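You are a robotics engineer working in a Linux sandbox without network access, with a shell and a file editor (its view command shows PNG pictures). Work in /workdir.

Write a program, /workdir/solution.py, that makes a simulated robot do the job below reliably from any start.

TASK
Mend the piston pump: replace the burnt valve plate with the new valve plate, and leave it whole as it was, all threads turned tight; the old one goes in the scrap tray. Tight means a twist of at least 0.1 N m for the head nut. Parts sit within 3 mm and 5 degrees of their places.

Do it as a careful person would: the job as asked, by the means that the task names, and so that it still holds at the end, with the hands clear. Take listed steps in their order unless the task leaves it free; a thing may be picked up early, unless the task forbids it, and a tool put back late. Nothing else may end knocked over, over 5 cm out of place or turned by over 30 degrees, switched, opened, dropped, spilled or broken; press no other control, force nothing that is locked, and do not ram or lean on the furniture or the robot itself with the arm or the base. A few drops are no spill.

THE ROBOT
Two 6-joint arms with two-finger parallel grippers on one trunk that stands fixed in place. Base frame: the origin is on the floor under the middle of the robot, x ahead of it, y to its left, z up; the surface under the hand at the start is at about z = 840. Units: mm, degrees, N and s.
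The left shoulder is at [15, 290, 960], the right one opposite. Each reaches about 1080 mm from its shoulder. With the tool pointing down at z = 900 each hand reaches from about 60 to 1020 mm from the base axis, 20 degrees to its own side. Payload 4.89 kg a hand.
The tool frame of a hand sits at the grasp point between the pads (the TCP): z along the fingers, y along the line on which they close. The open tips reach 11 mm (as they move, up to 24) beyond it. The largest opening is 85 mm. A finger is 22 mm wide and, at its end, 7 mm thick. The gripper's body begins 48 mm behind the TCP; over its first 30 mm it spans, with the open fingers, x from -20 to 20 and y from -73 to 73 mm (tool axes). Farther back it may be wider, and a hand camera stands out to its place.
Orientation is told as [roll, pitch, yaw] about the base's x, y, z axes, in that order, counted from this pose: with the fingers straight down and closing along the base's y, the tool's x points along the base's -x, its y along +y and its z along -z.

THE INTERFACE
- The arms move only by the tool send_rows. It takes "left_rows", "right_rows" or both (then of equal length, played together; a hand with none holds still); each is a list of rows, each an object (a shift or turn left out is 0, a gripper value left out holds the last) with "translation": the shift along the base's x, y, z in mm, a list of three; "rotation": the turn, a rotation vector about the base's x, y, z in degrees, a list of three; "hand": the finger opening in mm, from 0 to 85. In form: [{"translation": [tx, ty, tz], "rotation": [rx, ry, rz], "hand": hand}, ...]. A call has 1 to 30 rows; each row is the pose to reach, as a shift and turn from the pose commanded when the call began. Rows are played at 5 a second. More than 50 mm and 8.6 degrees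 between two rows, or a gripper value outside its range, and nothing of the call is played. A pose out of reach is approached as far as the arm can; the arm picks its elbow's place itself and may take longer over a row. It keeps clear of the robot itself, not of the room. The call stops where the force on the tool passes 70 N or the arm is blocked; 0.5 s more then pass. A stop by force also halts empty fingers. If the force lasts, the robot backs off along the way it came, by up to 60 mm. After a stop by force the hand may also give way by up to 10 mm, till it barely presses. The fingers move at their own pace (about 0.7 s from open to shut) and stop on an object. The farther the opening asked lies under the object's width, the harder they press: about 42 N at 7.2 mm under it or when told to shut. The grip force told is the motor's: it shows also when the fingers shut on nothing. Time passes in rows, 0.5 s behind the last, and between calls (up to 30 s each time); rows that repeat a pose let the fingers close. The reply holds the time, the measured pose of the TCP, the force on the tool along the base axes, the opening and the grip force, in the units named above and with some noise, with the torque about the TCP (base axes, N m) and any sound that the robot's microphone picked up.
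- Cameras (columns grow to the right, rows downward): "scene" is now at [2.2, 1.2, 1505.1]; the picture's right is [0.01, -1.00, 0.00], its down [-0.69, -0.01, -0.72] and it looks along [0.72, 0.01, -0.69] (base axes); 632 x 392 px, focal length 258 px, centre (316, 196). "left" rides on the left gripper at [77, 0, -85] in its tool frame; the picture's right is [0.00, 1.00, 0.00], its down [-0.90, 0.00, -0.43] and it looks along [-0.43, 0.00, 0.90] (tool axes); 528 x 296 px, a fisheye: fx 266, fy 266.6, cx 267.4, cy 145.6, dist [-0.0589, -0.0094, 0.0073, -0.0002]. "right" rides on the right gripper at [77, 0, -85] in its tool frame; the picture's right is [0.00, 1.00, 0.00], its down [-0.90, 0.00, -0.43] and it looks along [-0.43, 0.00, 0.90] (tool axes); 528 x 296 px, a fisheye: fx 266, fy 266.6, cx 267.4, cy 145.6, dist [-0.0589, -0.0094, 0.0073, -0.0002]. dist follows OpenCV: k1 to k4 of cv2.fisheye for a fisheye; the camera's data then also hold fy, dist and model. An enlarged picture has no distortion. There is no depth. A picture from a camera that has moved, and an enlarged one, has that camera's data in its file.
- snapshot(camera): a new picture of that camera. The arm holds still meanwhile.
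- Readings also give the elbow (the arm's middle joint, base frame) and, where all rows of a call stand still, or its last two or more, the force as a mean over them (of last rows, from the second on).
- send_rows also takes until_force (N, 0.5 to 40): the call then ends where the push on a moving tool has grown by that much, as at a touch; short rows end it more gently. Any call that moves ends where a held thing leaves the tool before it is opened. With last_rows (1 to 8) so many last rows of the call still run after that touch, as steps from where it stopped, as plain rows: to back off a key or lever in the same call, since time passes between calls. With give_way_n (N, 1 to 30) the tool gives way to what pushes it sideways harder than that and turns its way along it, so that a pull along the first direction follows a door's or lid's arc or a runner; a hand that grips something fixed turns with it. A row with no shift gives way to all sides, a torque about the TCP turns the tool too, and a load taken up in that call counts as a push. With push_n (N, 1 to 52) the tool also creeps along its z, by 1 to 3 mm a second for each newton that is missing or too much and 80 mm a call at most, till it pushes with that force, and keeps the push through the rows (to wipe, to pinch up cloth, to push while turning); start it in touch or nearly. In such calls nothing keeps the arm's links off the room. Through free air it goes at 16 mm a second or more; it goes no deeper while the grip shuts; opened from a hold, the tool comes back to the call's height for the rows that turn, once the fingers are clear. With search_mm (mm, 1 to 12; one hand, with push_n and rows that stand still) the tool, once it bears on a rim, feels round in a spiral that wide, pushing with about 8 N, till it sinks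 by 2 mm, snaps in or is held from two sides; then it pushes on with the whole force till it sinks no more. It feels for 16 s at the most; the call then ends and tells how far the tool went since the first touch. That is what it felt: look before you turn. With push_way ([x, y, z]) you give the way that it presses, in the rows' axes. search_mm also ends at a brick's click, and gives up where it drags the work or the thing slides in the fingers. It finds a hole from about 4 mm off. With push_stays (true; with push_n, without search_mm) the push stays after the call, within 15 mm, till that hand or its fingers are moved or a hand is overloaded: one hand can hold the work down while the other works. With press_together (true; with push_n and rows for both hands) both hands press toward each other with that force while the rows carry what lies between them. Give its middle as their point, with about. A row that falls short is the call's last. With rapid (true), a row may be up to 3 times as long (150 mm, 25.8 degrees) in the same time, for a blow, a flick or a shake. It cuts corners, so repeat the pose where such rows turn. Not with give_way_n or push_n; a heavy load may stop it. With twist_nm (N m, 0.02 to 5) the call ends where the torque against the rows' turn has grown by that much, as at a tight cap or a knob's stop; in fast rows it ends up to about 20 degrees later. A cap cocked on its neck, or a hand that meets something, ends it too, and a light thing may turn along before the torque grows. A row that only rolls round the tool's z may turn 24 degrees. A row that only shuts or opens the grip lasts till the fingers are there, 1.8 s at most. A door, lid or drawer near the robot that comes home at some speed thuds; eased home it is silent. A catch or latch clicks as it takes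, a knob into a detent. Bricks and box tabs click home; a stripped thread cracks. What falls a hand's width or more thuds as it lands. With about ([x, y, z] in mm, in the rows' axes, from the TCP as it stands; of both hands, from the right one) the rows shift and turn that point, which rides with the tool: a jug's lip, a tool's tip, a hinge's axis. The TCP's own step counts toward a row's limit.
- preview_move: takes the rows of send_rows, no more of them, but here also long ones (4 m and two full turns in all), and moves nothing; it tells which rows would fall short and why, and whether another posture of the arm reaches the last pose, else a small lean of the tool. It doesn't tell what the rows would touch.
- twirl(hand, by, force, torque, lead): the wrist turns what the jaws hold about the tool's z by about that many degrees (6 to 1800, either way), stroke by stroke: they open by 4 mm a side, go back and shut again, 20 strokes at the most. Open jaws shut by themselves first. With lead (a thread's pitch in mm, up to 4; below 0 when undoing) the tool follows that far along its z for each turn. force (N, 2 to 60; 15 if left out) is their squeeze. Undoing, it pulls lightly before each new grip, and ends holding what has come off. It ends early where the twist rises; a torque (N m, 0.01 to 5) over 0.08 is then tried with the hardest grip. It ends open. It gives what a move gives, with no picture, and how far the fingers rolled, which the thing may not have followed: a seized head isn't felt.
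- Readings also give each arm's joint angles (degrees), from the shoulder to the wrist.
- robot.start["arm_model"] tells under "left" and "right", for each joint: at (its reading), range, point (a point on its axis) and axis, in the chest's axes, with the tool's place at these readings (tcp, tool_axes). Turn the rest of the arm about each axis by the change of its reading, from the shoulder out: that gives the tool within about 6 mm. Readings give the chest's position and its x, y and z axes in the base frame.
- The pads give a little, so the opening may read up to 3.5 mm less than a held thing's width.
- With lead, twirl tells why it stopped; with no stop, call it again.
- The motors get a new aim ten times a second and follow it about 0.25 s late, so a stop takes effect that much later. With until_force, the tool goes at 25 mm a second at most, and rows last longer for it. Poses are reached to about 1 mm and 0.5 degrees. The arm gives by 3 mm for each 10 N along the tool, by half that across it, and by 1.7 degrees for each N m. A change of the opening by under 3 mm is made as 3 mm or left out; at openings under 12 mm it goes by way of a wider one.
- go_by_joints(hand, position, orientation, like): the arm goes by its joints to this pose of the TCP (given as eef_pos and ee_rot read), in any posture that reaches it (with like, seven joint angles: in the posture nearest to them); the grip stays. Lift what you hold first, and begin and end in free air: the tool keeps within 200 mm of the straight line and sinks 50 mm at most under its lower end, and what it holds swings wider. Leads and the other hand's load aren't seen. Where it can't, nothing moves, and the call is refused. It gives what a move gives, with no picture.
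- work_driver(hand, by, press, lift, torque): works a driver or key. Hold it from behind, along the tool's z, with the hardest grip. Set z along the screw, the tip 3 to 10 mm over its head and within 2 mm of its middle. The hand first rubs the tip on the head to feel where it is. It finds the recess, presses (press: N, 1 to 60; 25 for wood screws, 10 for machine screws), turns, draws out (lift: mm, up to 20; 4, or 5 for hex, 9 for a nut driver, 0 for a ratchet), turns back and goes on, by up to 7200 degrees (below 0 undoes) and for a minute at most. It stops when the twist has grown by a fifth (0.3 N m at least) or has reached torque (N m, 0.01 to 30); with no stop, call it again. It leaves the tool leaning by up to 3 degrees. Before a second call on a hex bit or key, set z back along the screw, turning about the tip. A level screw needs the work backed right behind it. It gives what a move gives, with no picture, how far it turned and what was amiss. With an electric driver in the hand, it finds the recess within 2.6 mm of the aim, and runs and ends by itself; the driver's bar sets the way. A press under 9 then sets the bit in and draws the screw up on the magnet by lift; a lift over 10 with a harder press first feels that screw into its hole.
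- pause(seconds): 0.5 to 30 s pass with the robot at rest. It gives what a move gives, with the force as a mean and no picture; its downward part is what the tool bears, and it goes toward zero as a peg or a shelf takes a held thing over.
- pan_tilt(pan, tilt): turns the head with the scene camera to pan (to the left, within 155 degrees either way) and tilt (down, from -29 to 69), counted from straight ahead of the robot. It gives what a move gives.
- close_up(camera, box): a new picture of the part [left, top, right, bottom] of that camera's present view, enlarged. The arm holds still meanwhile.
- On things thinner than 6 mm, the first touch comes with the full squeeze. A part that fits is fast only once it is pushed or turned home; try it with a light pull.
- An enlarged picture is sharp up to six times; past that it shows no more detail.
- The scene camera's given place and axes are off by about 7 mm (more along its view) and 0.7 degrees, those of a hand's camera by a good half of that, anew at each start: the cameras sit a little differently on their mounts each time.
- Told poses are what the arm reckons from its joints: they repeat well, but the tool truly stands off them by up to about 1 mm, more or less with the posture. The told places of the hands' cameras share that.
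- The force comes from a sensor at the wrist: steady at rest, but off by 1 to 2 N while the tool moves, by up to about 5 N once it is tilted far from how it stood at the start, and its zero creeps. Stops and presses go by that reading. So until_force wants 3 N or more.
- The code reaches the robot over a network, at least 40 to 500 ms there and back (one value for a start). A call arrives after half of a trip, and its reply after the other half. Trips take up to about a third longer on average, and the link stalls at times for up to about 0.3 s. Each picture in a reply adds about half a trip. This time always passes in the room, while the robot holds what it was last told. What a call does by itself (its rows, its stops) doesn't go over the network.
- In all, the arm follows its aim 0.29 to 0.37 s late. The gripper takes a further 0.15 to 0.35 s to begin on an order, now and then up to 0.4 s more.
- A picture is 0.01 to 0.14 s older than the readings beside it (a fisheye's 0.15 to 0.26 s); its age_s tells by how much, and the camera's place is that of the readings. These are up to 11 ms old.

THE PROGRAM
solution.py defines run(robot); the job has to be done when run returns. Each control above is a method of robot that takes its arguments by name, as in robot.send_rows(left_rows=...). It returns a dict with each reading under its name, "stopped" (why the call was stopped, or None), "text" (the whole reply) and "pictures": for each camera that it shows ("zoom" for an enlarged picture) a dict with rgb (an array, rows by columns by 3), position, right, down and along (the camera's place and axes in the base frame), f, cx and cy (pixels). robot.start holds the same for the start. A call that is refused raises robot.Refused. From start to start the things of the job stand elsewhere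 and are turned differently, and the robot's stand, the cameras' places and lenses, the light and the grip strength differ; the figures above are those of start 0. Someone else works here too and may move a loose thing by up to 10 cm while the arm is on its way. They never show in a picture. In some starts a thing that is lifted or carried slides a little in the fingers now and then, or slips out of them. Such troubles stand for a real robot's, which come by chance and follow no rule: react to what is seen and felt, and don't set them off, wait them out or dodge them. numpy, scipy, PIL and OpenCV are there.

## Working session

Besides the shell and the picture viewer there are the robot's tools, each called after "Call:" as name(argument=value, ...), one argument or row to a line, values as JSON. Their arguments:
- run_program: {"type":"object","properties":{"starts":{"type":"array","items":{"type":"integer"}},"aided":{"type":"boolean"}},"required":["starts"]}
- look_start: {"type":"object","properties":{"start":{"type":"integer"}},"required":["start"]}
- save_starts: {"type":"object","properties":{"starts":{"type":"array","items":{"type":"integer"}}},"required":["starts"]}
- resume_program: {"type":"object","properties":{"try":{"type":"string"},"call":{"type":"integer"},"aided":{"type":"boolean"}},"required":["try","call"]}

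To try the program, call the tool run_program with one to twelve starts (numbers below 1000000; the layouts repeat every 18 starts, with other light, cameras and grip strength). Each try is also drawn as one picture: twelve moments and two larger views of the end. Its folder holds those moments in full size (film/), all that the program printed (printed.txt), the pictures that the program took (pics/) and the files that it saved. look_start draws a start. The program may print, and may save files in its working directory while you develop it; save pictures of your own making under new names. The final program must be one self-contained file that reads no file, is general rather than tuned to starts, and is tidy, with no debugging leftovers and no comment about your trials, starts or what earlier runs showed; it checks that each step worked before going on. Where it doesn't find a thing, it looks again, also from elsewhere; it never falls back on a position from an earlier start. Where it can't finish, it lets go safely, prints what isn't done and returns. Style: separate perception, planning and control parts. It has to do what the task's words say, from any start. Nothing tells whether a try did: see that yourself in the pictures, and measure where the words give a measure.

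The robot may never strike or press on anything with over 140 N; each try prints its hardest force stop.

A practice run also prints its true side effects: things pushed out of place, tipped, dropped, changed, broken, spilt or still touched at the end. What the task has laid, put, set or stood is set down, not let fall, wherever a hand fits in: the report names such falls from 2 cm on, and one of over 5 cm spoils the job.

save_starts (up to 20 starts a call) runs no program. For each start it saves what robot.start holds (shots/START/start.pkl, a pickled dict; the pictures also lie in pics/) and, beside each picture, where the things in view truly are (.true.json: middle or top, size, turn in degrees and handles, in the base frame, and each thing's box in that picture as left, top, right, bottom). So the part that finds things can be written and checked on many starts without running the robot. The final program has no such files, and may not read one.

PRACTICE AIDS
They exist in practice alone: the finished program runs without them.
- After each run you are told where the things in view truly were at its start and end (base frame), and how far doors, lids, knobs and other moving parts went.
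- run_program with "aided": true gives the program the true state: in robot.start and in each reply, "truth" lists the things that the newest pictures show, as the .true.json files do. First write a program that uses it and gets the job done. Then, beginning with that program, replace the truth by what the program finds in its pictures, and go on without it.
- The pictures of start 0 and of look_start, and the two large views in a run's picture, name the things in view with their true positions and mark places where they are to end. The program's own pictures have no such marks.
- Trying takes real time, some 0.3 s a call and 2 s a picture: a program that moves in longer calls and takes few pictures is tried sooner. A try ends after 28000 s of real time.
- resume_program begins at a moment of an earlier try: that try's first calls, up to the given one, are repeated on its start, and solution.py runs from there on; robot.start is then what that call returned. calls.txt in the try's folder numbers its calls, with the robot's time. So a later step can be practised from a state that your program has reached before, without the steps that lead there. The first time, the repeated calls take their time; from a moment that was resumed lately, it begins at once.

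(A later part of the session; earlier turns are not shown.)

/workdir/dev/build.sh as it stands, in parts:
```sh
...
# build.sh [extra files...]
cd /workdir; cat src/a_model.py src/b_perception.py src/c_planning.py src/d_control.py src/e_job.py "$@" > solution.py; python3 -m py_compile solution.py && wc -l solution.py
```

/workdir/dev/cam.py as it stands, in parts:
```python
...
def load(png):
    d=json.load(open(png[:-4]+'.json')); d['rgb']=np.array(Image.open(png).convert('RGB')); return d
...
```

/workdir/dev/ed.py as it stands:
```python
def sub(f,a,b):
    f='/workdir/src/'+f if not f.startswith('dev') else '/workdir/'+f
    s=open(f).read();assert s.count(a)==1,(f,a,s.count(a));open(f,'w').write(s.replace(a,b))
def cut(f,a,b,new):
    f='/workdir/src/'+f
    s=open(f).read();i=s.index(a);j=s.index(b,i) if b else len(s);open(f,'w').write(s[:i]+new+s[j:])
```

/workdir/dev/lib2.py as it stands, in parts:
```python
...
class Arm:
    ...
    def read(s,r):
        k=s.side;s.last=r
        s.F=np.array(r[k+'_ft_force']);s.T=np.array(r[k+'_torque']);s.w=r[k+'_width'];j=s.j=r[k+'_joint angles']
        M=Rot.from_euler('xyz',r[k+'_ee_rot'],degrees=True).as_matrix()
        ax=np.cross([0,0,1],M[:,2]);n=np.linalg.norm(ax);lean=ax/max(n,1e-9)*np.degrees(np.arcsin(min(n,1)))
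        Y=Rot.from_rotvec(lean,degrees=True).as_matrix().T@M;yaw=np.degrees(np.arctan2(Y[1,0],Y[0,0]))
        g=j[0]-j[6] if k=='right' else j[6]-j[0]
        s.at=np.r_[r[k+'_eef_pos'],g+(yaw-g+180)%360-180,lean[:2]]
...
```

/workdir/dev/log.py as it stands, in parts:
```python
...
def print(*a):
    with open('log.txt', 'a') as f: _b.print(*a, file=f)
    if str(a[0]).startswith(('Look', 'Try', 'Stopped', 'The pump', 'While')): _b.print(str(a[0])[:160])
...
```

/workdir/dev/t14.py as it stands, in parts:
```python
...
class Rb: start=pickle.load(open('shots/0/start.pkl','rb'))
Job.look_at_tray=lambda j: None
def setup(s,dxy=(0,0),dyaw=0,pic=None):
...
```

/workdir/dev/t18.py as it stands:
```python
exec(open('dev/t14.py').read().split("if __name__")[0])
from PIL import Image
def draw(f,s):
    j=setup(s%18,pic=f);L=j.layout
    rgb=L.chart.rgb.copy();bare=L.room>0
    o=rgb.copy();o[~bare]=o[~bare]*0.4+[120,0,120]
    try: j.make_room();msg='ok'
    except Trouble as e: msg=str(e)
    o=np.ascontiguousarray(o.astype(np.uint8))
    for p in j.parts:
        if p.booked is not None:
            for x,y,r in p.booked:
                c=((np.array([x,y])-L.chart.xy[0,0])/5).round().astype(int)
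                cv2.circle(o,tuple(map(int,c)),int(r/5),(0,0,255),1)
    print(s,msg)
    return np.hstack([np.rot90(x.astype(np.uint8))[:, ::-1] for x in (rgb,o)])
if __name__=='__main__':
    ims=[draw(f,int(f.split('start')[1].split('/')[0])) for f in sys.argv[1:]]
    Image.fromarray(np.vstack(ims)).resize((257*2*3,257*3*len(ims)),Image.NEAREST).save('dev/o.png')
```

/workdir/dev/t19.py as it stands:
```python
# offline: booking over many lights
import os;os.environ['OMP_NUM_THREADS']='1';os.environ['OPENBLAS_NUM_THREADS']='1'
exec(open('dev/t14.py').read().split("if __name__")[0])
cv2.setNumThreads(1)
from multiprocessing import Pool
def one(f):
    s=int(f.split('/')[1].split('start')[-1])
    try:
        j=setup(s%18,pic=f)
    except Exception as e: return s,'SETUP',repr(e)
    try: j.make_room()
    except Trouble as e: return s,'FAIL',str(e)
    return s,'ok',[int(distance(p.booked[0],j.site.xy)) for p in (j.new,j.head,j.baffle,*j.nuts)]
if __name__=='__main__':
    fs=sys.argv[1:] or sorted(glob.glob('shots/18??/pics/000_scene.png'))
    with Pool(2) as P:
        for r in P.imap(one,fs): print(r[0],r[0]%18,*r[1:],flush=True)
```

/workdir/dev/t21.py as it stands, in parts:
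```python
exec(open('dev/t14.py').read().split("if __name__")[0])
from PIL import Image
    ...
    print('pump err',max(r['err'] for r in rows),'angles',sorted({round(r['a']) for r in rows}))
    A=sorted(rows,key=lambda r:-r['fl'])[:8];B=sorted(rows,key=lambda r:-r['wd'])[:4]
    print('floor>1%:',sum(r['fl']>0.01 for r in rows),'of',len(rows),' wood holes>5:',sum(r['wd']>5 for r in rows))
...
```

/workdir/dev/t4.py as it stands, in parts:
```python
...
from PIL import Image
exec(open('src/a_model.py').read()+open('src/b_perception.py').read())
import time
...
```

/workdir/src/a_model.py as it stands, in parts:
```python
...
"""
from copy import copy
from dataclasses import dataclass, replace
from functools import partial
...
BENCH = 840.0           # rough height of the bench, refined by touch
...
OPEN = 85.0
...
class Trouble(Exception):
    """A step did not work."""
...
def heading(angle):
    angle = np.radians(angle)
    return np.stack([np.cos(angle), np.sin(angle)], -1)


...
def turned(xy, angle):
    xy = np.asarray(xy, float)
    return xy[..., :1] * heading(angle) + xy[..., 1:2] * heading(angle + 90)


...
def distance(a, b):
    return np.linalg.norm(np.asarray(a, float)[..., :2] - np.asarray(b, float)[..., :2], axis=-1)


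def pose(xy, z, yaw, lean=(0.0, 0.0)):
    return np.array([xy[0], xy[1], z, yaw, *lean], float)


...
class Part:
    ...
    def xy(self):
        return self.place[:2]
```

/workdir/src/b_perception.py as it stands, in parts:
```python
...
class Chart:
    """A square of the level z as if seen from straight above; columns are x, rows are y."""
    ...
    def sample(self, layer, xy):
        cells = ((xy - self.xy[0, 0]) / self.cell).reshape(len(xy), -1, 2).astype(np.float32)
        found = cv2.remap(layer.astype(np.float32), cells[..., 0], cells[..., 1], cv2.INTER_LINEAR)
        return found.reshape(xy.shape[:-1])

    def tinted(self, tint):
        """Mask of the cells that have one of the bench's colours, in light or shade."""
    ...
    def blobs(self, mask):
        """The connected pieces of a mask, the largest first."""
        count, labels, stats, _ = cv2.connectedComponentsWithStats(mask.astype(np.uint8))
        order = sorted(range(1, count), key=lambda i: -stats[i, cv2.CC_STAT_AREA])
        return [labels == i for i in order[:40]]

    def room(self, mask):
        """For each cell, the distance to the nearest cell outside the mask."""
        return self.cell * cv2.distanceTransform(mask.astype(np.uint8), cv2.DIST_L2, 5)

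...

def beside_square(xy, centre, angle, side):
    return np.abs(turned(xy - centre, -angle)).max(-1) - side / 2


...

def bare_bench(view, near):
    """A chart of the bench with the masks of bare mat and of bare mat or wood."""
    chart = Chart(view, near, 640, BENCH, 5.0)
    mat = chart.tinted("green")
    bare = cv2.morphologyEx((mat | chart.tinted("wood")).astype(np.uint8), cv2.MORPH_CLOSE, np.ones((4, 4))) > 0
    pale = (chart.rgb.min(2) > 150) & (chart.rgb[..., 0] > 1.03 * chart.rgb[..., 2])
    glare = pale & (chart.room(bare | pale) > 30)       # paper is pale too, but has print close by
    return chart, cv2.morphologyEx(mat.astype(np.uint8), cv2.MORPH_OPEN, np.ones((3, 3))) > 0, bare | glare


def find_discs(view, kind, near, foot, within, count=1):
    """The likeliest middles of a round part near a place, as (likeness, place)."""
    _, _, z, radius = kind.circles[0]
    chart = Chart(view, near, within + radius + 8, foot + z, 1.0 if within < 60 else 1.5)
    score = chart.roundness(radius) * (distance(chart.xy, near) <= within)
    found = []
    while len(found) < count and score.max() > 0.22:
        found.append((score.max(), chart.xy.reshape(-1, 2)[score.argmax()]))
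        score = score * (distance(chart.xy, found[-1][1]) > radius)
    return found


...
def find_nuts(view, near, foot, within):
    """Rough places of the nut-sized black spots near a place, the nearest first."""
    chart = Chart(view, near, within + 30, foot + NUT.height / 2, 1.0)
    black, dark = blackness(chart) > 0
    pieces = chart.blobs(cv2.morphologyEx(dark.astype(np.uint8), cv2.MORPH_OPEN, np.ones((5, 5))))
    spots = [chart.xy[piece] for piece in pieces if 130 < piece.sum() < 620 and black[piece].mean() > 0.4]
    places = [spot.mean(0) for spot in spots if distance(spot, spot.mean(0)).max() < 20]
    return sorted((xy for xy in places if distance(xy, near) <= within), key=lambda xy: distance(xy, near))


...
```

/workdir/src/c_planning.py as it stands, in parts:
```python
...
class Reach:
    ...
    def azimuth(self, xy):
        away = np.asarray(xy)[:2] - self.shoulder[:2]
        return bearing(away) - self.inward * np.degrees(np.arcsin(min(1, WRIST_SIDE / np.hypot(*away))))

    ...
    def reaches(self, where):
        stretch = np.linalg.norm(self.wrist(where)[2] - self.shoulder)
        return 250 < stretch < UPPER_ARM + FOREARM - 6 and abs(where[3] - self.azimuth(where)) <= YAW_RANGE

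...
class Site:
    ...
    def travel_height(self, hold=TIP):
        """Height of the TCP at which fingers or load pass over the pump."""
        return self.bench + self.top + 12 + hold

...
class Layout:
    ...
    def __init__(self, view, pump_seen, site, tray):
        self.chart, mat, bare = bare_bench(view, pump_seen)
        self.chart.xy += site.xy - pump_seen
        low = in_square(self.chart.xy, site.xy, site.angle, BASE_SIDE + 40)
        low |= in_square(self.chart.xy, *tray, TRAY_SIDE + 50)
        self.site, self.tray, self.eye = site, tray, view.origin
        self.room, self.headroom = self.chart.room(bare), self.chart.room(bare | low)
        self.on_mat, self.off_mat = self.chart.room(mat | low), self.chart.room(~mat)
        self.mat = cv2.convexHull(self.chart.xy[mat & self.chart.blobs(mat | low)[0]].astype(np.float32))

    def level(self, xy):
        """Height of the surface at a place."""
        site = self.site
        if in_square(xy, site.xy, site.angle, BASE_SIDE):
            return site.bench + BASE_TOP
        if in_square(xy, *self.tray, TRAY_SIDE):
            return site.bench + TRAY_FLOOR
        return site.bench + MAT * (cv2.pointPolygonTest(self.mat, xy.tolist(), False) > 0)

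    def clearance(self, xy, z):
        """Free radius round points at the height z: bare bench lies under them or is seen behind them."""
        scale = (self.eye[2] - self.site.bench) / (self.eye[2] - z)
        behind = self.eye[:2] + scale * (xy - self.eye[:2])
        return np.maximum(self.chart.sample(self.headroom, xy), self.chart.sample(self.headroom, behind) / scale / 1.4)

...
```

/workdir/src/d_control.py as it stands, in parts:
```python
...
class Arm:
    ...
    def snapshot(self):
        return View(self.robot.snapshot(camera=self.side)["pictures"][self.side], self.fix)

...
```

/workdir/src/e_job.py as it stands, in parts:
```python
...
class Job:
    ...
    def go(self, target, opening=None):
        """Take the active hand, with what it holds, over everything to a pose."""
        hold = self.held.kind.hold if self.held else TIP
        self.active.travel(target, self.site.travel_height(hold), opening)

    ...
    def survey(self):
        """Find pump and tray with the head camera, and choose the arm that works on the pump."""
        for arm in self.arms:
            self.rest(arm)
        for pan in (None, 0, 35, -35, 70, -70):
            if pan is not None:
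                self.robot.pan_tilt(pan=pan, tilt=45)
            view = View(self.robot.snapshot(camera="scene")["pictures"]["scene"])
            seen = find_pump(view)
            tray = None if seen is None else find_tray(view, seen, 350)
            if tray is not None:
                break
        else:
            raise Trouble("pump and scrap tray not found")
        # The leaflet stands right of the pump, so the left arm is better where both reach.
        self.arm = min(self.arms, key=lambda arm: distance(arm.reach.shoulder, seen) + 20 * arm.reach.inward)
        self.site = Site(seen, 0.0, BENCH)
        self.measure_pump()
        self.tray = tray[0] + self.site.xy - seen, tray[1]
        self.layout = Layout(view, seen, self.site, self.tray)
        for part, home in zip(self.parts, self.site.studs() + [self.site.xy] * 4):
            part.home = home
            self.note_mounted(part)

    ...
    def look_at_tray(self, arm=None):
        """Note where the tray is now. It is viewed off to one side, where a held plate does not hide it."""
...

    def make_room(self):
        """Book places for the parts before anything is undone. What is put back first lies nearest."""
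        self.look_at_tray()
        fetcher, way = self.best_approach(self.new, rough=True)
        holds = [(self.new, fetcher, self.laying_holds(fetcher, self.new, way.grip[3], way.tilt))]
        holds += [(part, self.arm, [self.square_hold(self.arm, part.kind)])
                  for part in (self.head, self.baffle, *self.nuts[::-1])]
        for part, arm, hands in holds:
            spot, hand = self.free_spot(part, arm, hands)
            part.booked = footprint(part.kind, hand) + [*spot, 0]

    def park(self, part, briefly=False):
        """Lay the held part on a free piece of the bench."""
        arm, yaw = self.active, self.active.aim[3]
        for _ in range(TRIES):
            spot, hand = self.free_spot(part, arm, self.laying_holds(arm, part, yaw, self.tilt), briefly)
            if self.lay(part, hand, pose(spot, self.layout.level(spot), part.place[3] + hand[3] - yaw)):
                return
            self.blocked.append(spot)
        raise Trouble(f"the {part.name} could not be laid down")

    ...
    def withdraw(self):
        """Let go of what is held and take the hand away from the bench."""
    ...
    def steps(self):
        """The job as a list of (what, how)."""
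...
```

View /workdir/dev/o.png

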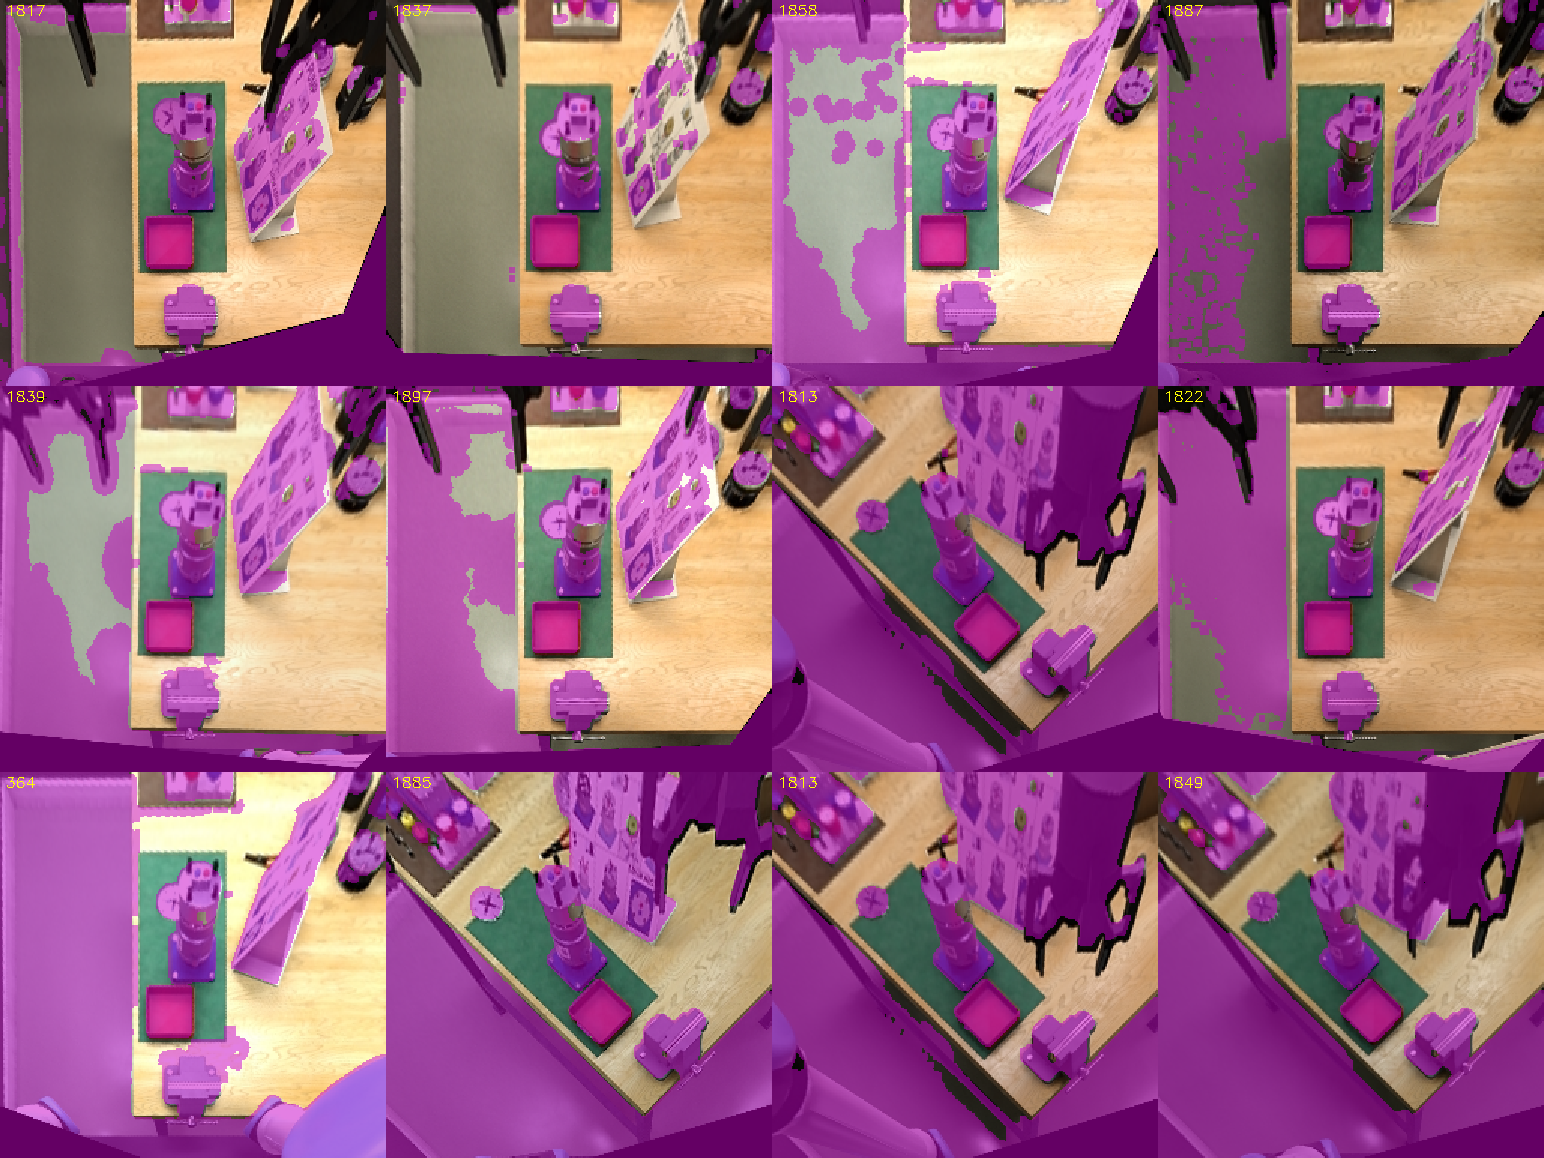

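```bash
cd /workdir && python3 - <<'E'
import sys;sys.path.insert(0,'/workdir/dev')
from ed import *
cut('b_perception.py','def bare_bench','def find_discs','''def bare_bench(view, near):
    """A chart of the bench with the masks of bare mat and of bare mat or wood.

    Warm light tints the floor too, so wood is told by how it compares with the warmest wood in view.
    """
    chart = Chart(view, near, 640, BENCH, 5.0)
    red, _, blue = cv2.split(chart.rgb)
    mat, wood = chart.tinted("green") & (chart.rgb.max(2) > 20), chart.tinted("wood")
    wood &= red - blue > 0.45 * np.percentile(np.r_[50, (red - blue)[wood]], 90)
    bare = morphed(mat | wood, cv2.MORPH_CLOSE, 4)
    plain = bare | (red > 0.85 * np.median(np.r_[200, red[wood]])) & (red > 1.03 * blue)
    plain |= morphed(plain, cv2.MORPH_CLOSE, 5) & ((chart.rgb.min(2) > 235) | (chart.room(~mat) < 12))
    glare = chart.room(plain) > 30      # paper is pale too, but has print close by
    return chart, morphed(mat, cv2.MORPH_OPEN, 3), bare | glare


''')
sub('b_perception.py','def beside_square','''def morphed(mask, how, size):
    return cv2.morphologyEx(mask.astype(np.uint8), how, np.ones((size, size))) > 0


def beside_square''')
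sub('b_perception.py','chart.blobs(cv2.morphologyEx(dark.astype(np.uint8), cv2.MORPH_OPEN, np.ones((5, 5))))','chart.blobs(morphed(dark, cv2.MORPH_OPEN, 5))')
sub('dev/t21.py',"B=sorted(rows,key=lambda r:-r['wd'])[:4]","A=A[:4];B=sorted((r for r in rows if r['a']<20),key=lambda r:-r['wd'])[:5]+[r for r in rows if r['s'] in (1817,1837,364)]")
E
python3 dev/t21.py
```

```text
pump err 37.821216855680944 angles [0, 45]
floor>1%: 1 of 128  wood holes>5: 20
1898 0.01 0 [135 136 117] [181 144 106] [ 68 104  80]
0 0.0 0 [121 126 112] [174 142 101] [ 63 101  80]
1 0.0 0 [160 165 145] [239 201 155] [ 89 133 105]
10 0.0 0 [165 159 138] [254 219 165] [ 96 138 108]
1838 0.0 84 [109 114  99] [189 158 118] [55 89 68]
1861 0.0 72 [137 144 126] [211 177 131] [ 69 112  87]
1820 0.0 69 [93 96 81] [225 188 144] [ 64 106  80]
1807 0.0 63 [145 160 147] [215 192 157] [ 70 117  98]
180 0.0 34 [134 140 123] [236 197 148] [ 76 122  94]
1817 0.0 24 [116 113  92] [252 205 153] [ 80 121  89]
1837 0.0 0 [137 133 108] [236 184 128] [ 75 113  81]
364 0.0 32 [166 190 176] [254 238 182] [ 89 155 128]
```

View /workdir/dev/o.png

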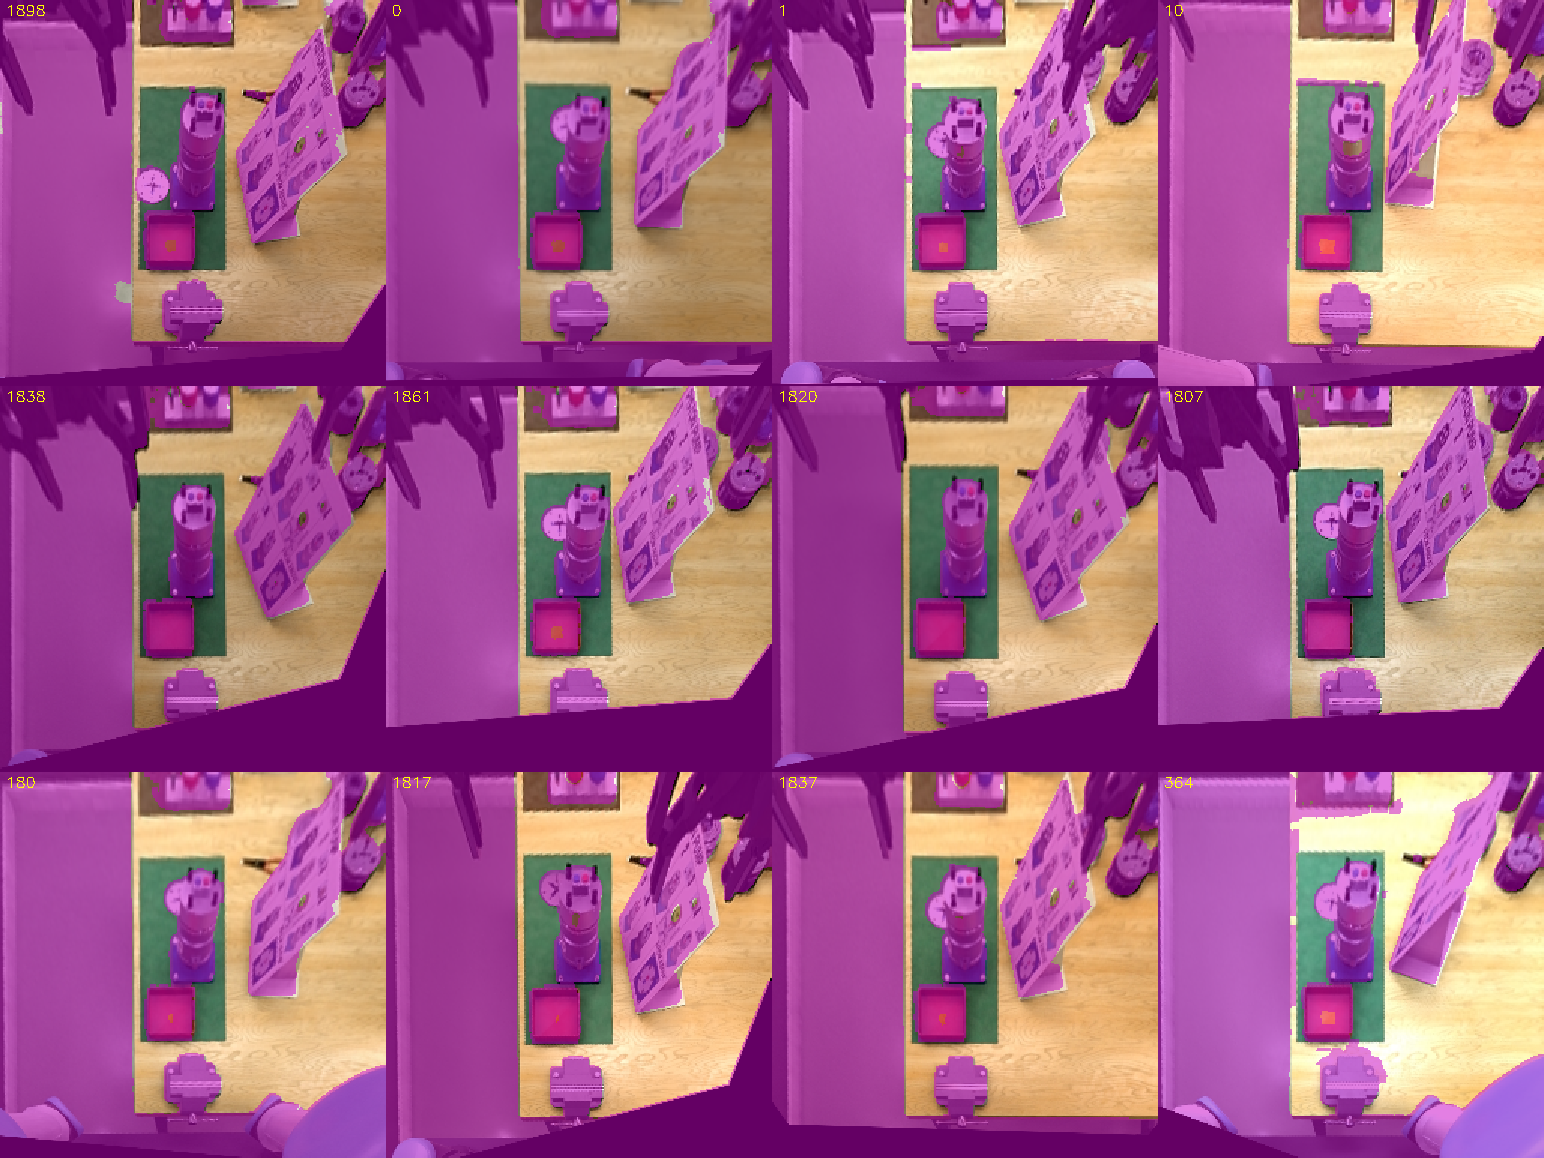

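```bash
cd /workdir && python3 - <<'E'
import pickle,glob,json
R=[]
for s in range(1800,1900):
    st=pickle.load(open(f'shots/{s}/start.pkl','rb'))
    R.append((s%18,*st['head pan, tilt']))
import numpy as np
R=np.array(R)
for l in range(18):
    T={t['name']:t for f in glob.glob(f'shots/{l}/pics/*.true.json') for t in json.load(open(f))['things']}
    r=R[R[:,0]==l];print(l,T['pad head']['centre'][:2],r[:,1].min(),r[:,1].max(),r[:,2].min(),r[:,2].max())
E
```

```text
0 [725.0, -100.0] -9.9 0.1 42.4 48.5
1 [725.0, 0.0] -13.2 8.4 37.5 48.4
2 [725.0, 0.0] -10.1 16.3 38.3 48.0
3 [725.0, -100.0] -8.6 10.0 40.4 48.4
4 [725.0, -100.0] -11.1 12.4 43.4 49.1
5 [725.0, -100.0] -7.2 -1.1 37.6 43.7
6 [725.0, -100.0] -8.9 3.0 37.8 47.2
7 [725.0, -100.0] -5.3 6.6 36.3 51.8
8 [775.0, -100.0] -10.3 4.7 41.0 41.9
9 [725.0, -100.0] -10.4 11.8 41.1 49.8
10 [725.0, 0.0] -12.5 6.6 42.3 50.0
11 [725.0, 0.0] -2.5 4.7 42.5 44.3
12 [725.0, -100.0] -8.6 6.2 42.6 43.7
13 [795.0, 230.0] 12.6 17.6 39.3 40.5
14 [725.0, 0.0] -6.4 14.4 44.3 49.9
15 [725.0, -100.0] -7.3 8.6 39.7 47.7
16 [725.0, -100.0] -10.0 2.5 38.9 44.1
17 [725.0, 0.0] -8.5 14.9 42.8 43.7
```

```bash
cd /workdir && python3 - <<'E'
import sys;sys.path.insert(0,'/workdir/dev')
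from ed import *
cut('b_perception.py','def bare_bench','def find_discs','''def bare_bench(view, near):
    """A chart of the bench with the masks of bare mat and of bare mat or wood."""
    chart = Chart(view, near, 640, BENCH, 5.0)
    red, _, blue = cv2.split(chart.rgb)
    mat, wood, pale = chart.tinted("green") & (chart.rgb.max(2) > 20), chart.tinted("wood"), False
    if wood.any():
        wood &= red - blue > 0.45 * np.percentile((red - blue)[wood], 90)       # warm light tints the floor too
        pale = (chart.rgb > 0.87 * np.median(chart.rgb[wood], 0)).all(2) & (red > 1.03 * blue)
    bare = morphed(mat | wood, cv2.MORPH_CLOSE, 4)
    specks = morphed(bare | pale, cv2.MORPH_CLOSE, 5) & ((chart.rgb.min(2) > 235) | (chart.room(~mat) < 12))
    glare = chart.room(bare | pale | specks) > 30       # paper is pale too, but has print close by
    return chart, morphed(mat, cv2.MORPH_OPEN, 3), bare | glare


''')
sub('e_job.py','''        for pan in (None, 0, 35, -35, 70, -70):
            if pan is not None:
                self.robot.pan_tilt(pan=pan, tilt=45)
''','''        for pan in (0, 20, -20, 45, -45, 75, -75):
            self.robot.pan_tilt(pan=pan, tilt=50)
''')
sub('c_planning.py','''        self.on_mat, self.off_mat =''','''        self.backdrop = self.headroom
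        self.on_mat, self.off_mat =''')
sub('c_planning.py','''    def level(self, xy):''','''    def add_view(self, view):
        """Count in the bare bench that a picture from elsewhere shows."""
        _, _, bare = bare_bench(view, self.site.xy)
        self.room, self.headroom = (self.chart.room(bare | (known > 0)) for known in (self.room, self.headroom))

    def level(self, xy):''')
sub('c_planning.py','self.chart.sample(self.headroom, behind)','self.chart.sample(self.backdrop, behind)')
sub('e_job.py','''    def make_room(self):
        """Book places for the parts before anything is undone. What is put back first lies nearest."""
        self.look_at_tray()
''','''    def book_places(self):
        """Keep a place free for each part. What is put back first lies nearest."""
        for part in self.parts:
            part.booked = None
''')
sub('e_job.py','''    def park(self, part, briefly=False):''','''    def make_room(self):
        """See that there is room for all parts before anything is undone; if it is short, look from above."""
        arm, site = self.arm, self.site
        self.look_at_tray()
        for yaw in arm.reach.azimuth(site.xy) + np.array([0, 35, -35]):
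            with suppress(Trouble):
                self.book_places()
                return
            where = pose(site.xy - 360 * heading(yaw), site.travel_height() + 100, yaw)
            if arm.reach.reaches(where):
                self.go(where, OPEN)
                self.layout.add_view(arm.snapshot())
        self.book_places()

    def park(self, part, briefly=False):''')
sub('a_model.py','from copy import copy\n','from contextlib import suppress\nfrom copy import copy\n')
sub('dev/t14.py','Job.look_at_tray=lambda j: None','Job.make_room=Job.book_places')
E
cat > dev/room_test.py <<'E'


def run(robot):
    """dev: only the survey and the looks for room"""
    from PIL import Image
    job = Job(robot)
    for what, how in job.steps()[:3]:
        how()
    L = job.layout
    ims = []
    def snap():
        o = L.chart.rgb.copy(); b = L.room > 0; o[~b] = o[~b] * 0.5 + [100, 0, 100]
        o = np.ascontiguousarray(o.astype(np.uint8))
        for p in job.parts:
            if p.booked is not None:
                for x, y, r in p.booked:
                    c = ((np.array([x, y]) - L.chart.xy[0, 0]) / 5).round().astype(int)
                    cv2.circle(o, tuple(map(int, c)), int(r / 5), (0, 0, 255), 1)
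        ims.append(np.rot90(o)[:, ::-1])
    job.book_places(); snap()
    hole = distance(L.chart.xy, job.site.xy + turned((-300, -220), job.site.angle)) < 170
    L.room, L.headroom = (L.chart.room((k > 0) & ~hole) for k in (L.room, L.headroom)); L.backdrop = L.headroom
    add, book, n = L.add_view, job.book_places, [0]
    def add2(view):
        c, _, b = bare_bench(view, job.site.xy); o = c.rgb.copy(); o[~b] = o[~b] * 0.5 + [100, 0, 100]
        ims.append(np.rot90(o.astype(np.uint8))[:, ::-1]); add(view)
    def book2():
        n[0] += 1
        try:
            book(); print('booking', n[0], 'ok')
        except Trouble as t:
            print('booking', n[0], t)
        snap()
        if n[0] < 4: raise Trouble('go on')
    L.add_view, job.book_places = add2, book2
    job.make_room()
    ims += [ims[0] * 0] * (8 - len(ims))
    Image.fromarray(np.vstack([np.hstack(ims[:4]), np.hstack(ims[4:])])).save('room.png')
    job.withdraw()
E
dev/build.sh dev/room_test.py; python3 dev/t21.py | head -3; python3 dev/t19.py shots/18??/pics/000_scene.png runs/04[47]*/pics/004_scene.png > dev/t19_new.txt; grep -v ok dev/t19_new.txt; wc -l dev/t19_new.txt; grep -E '^(364|1830|1817|1837|1887) ' dev/t19_new.txt
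```

```text
1615 solution.py
pump err 37.821216855680944 angles [0, 45]
floor>1%: 0 of 128  wood holes>5: 20
1898 0.0 0 [135 136 117] [181 144 106] [ 68 104  80]
1813 13 FAIL no room for the oil baffle
1831 13 FAIL no room for the head nut
1849 13 FAIL no room for the oil baffle
110 dev/t19_new.txt
1817 17 ok [316, 473, 205, 424, 309, 426, 382]
1830 12 ok [339, 438, 460, 600, 552, 527, 473]
1837 1 ok [275, 391, 170, 506, 484, 439, 381]
1887 15 ok [272, 400, 170, 517, 495, 453, 442]
364 4 ok [253, 375, 154, 340, 490, 442, 384]
```

Call:
run_program(
  starts=[364,1837,1813],
  aided=true,
)

```text
start 364: the program ran to its end; ended at 94 s after 38 calls; force stops 0; side effects: none; picture: runs/053_start364/film.png
truly, at the start (base frame, mm): valve plate middle [908.0, -38.0, 857.0], turned 76.0 degrees; pad head middle [725.0, -100.0, 1000.0], turned 180.0 degrees; head nut middle [697.0, -134.0, 1015.0], turned -180.0 degrees; head nut middle [753.0, -134.0, 1015.0], turned -180.0 degrees; head nut middle [759.0, -72.0, 1015.0], turned -180.0 degrees; head nut middle [691.0, -72.0, 1015.0], turned -180.0 degrees; burnt valve plate middle [725.0, -100.0, 983.0], turned -180.0 degrees; scrap top [542.0, -25.0, 846.0], turned 180.0 degrees; scrap tray middle [542.0, -25.0, 856.0], turned 180.0 degrees; vice jaw middle [260.0, -90.0, 910.0], slid to 0.0 (shut 0.0, open 80.0)
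truly, at the end (base frame, mm): valve plate middle [908.0, -38.0, 857.0], turned 76.0 degrees; pad head middle [725.0, -100.0, 1000.0], turned 180.0 degrees; head nut middle [697.0, -134.0, 1015.0], turned -180.0 degrees; head nut middle [753.0, -134.0, 1015.0], turned -180.0 degrees; head nut middle [759.0, -72.0, 1015.0], turned -180.0 degrees; head nut middle [691.0, -72.0, 1015.0], turned -180.0 degrees; burnt valve plate middle [725.0, -100.0, 983.0], turned 180.0 degrees; scrap top [542.0, -25.0, 846.0], turned 180.0 degrees
truly, parts that move: vice jaw slides from 0 (shut) to 80 (open) mm: 0 at the start, 0 to 0 on the way, 0 at the end; spare ring pliers grip turns from 0 (shut) to 9 (open) degrees: -0 at the start, -0 to -0 on the way, -0 at the end; vice screw bar turns from 0 (shut) to 200 (open) degrees: 0 at the start, 0 to 0 on the way, 0 at the end
booking 1 no room for the new valve plate
booking 2 ok
booking 3 ok
booking 4 ok

start 1837: the program ran to its end; ended at 85 s after 38 calls; force stops 0; side effects: none; picture: runs/053_start1837/film.png
truly, at the start (base frame, mm): valve plate middle [892.0, 67.0, 857.0], turned 78.0 degrees; pad head middle [725.0, 0.0, 1000.0], turned 180.0 degrees; head nut middle [697.0, -34.0, 1015.0], turned 180.0 degrees; head nut middle [753.0, -34.0, 1015.0], turned 180.0 degrees; head nut middle [759.0, 28.0, 1015.0], turned 180.0 degrees; head nut middle [691.0, 28.0, 1015.0], turned 180.0 degrees; burnt valve plate middle [725.0, 0.0, 983.0], turned 180.0 degrees; scrap top [542.0, 75.0, 846.0], turned 180.0 degrees; vice jaw middle [260.0, 10.0, 910.0], slid to 0.0 (shut 0.0, open 80.0)
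truly, at the end (base frame, mm): valve plate middle [892.0, 67.0, 857.0], turned 78.0 degrees; pad head middle [725.0, 0.0, 1000.0], turned 180.0 degrees; head nut middle [697.0, -34.0, 1015.0], turned 180.0 degrees; head nut middle [753.0, -34.0, 1015.0], turned 180.0 degrees; head nut middle [759.0, 28.0, 1015.0], turned 180.0 degrees; head nut middle [691.0, 28.0, 1015.0], turned 180.0 degrees; burnt valve plate middle [725.0, 0.0, 983.0], turned 180.0 degrees; scrap top [542.0, 75.0, 846.0], turned 180.0 degrees; left carton flap middle [613.0, -775.0, 1081.0], turned to 100.0 degrees (shut 0.0, open 190.0)
truly, parts that move: vice jaw slides from 0 (shut) to 80 (open) mm: 0 at the start, 0 to 0 on the way, 0 at the end; left carton flap turns from 0 (shut) to 190 (open) degrees: 100 at the start, 100 to 100 on the way, 100 at the end; spare ring pliers grip turns from 0 (shut) to 9 (open) degrees: -0 at the start, -0 to -0 on the way, -0 at the end; vice screw bar turns from 0 (shut) to 200 (open) degrees: 0 at the start, 0 to 0 on the way, 0 at the end
booking 1 no room for the new valve plate
booking 2 ok
booking 3 ok
booking 4 ok

start 1813: the program crashed; ended at 48 s after 26 calls; force stops 0; side effects: none; picture: runs/053_start1813/film.png
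truly, at the start (base frame, mm): valve plate middle [989.0, 526.0, 857.0], turned -106.0 degrees; pad head middle [795.0, 230.0, 1000.0], turned -135.0 degrees; head nut middle [799.0, 186.0, 1015.0], turned -135.0 degrees; head nut middle [839.0, 226.0, 1015.0], turned -135.0 degrees; head nut middle [799.0, 274.0, 1015.0], turned -135.0 degrees; head nut middle [752.0, 226.0, 1015.0], turned -135.0 degrees; burnt valve plate middle [795.0, 230.0, 983.0], turned -135.0 degrees; scrap top [613.0, 153.0, 846.0], turned -135.0 degrees; vice jaw middle [459.0, -92.0, 910.0], slid to 0.0 (shut 0.0, open 80.0); vice screw bar middle [406.0, -145.0, 886.0], turned to 0.0 degrees (shut 0.0, open 200.0); scrap tray middle [613.0, 153.0, 856.0], turned -135.0 degrees
truly, at the end (base frame, mm): valve plate middle [989.0, 526.0, 857.0], turned -106.0 degrees; pad head middle [795.0, 230.0, 1000.0], turned -135.0 degrees; head nut middle [799.0, 186.0, 1015.0], turned -135.0 degrees; head nut middle [839.0, 226.0, 1015.0], turned -135.0 degrees; head nut middle [799.0, 274.0, 1015.0], turned -135.0 degrees; head nut middle [752.0, 226.0, 1015.0], turned -135.0 degrees; burnt valve plate middle [795.0, 230.0, 983.0], turned -135.0 degrees; scrap top [613.0, 153.0, 846.0], turned -135.0 degrees
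truly, parts that move: vice jaw slides from 0 (shut) to 80 (open) mm: 0 at the start, 0 to 0 on the way, 0 at the end; vice screw bar turns from 0 (shut) to 200 (open) degrees: 0 at the start, 0 to 0 on the way, 0 at the end; spare ring pliers grip turns from 0 (shut) to 9 (open) degrees: -0 at the start, -0 to -0 on the way, -0 at the end
Traceback (most recent call last):
  File "solution.py", line 1596, in run
    job.book_places(); snap()
    ~~~~~~~~~~~~~~~^^
  File "solution.py", line 1298, in book_places
    spot, hand = self.free_spot(part, arm, hands)
                 ~~~~~~~~~~~~~~^^^^^^^^^^^^^^^^^^
  File "solution.py", line 1286, in free_spot
    raise Trouble(f"no room for the {part.name}")
<run_path>.Trouble: no room for the head nut
```

```bash
cd /workdir && ls runs/053_start1813/pics | head -20; find runs/053_start364 -name room.png; python3 - <<'E'
exec(open('dev/t18.py').read().split("if __name__=='__main__':\n    ims")[0])
f=sorted(glob.glob('runs/053_start1813/pics/*_scene.png'))[-1];print(f)
im=draw(f,1813);im2=draw('runs/044_start193/pics/004_scene.png',193)
top=np.hstack([im,im2])
r=np.array(Image.open(glob.glob('runs/053_start364/**/room.png',recursive=True)[0]))
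Image.fromarray(np.vstack([top,r])).resize((1542,1156),Image.LANCZOS).save('dev/o.png')
E
```

```text
000_left.json
000_left.png
000_right.json
000_right.png
000_scene.json
000_scene.png
005_scene.json
005_scene.png
008_zoom.json
008_zoom.png
010_zoom.json
010_zoom.png
013_zoom.json
013_zoom.png
015_zoom.json
015_zoom.png
017_zoom.json
017_zoom.png
020_zoom.json
020_zoom.png
runs/053_start364/room.png
runs/053_start1813/pics/005_scene.png
1813 no room for the head nutTraceback (most recent call last):
  File "<stdin>", line 3, in <module>
  File "<string>", line 4, in draw
  File "<string>", line 8, in setup
  File "/workdir/dev/cam.py", line 5, in load
    d=json.load(open(png[:-4]+'.json')); d['rgb']=np.array(Image.open(png).convert('RGB')); return d
                ~~~~^^^^^^^^^^^^^^^^^^
FileNotFoundError: [Errno 2] No such file or directory: 'runs/044_start193/pics/004_scene.json'
```

View /workdir/dev/o.png

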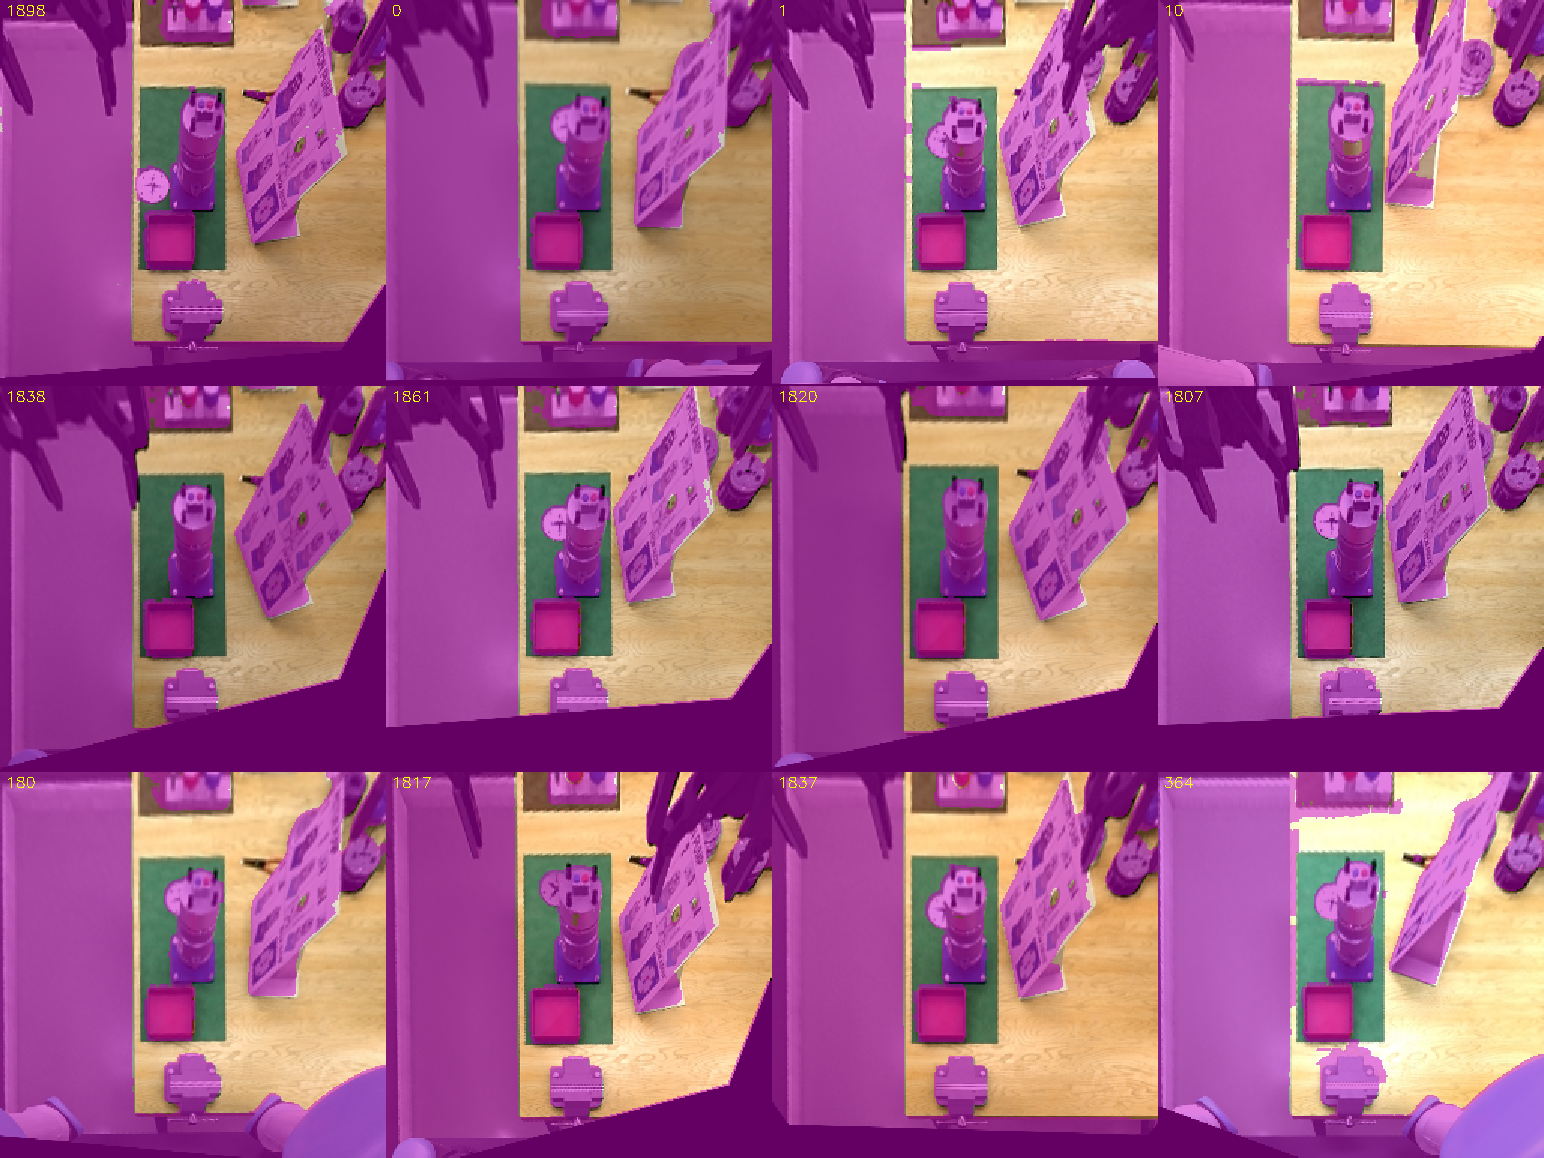

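```bash
cd /workdir && python3 - <<'E'
exec(open('dev/t18.py').read().split("if __name__=='__main__':\n    ims")[0])
f=sorted(glob.glob('runs/053_start1813/pics/*_scene.png'))[-1];print(f)
g=sorted(glob.glob('runs/*_start193/pics/*_scene.png'))[-1];print(g)
im=draw(f,1813);im2=draw(g,193)
top=np.hstack([im,im2])
r=np.array(Image.open(glob.glob('runs/053_start364/**/room.png',recursive=True)[0]))
Image.fromarray(np.vstack([top,r])).resize((1542,1156),Image.LANCZOS).save('dev/o2.png')
E
```

```text
runs/053_start1813/pics/005_scene.png
runs/044_start193/pics/003_scene.png
1813 no room for the head nut
193 ok
```

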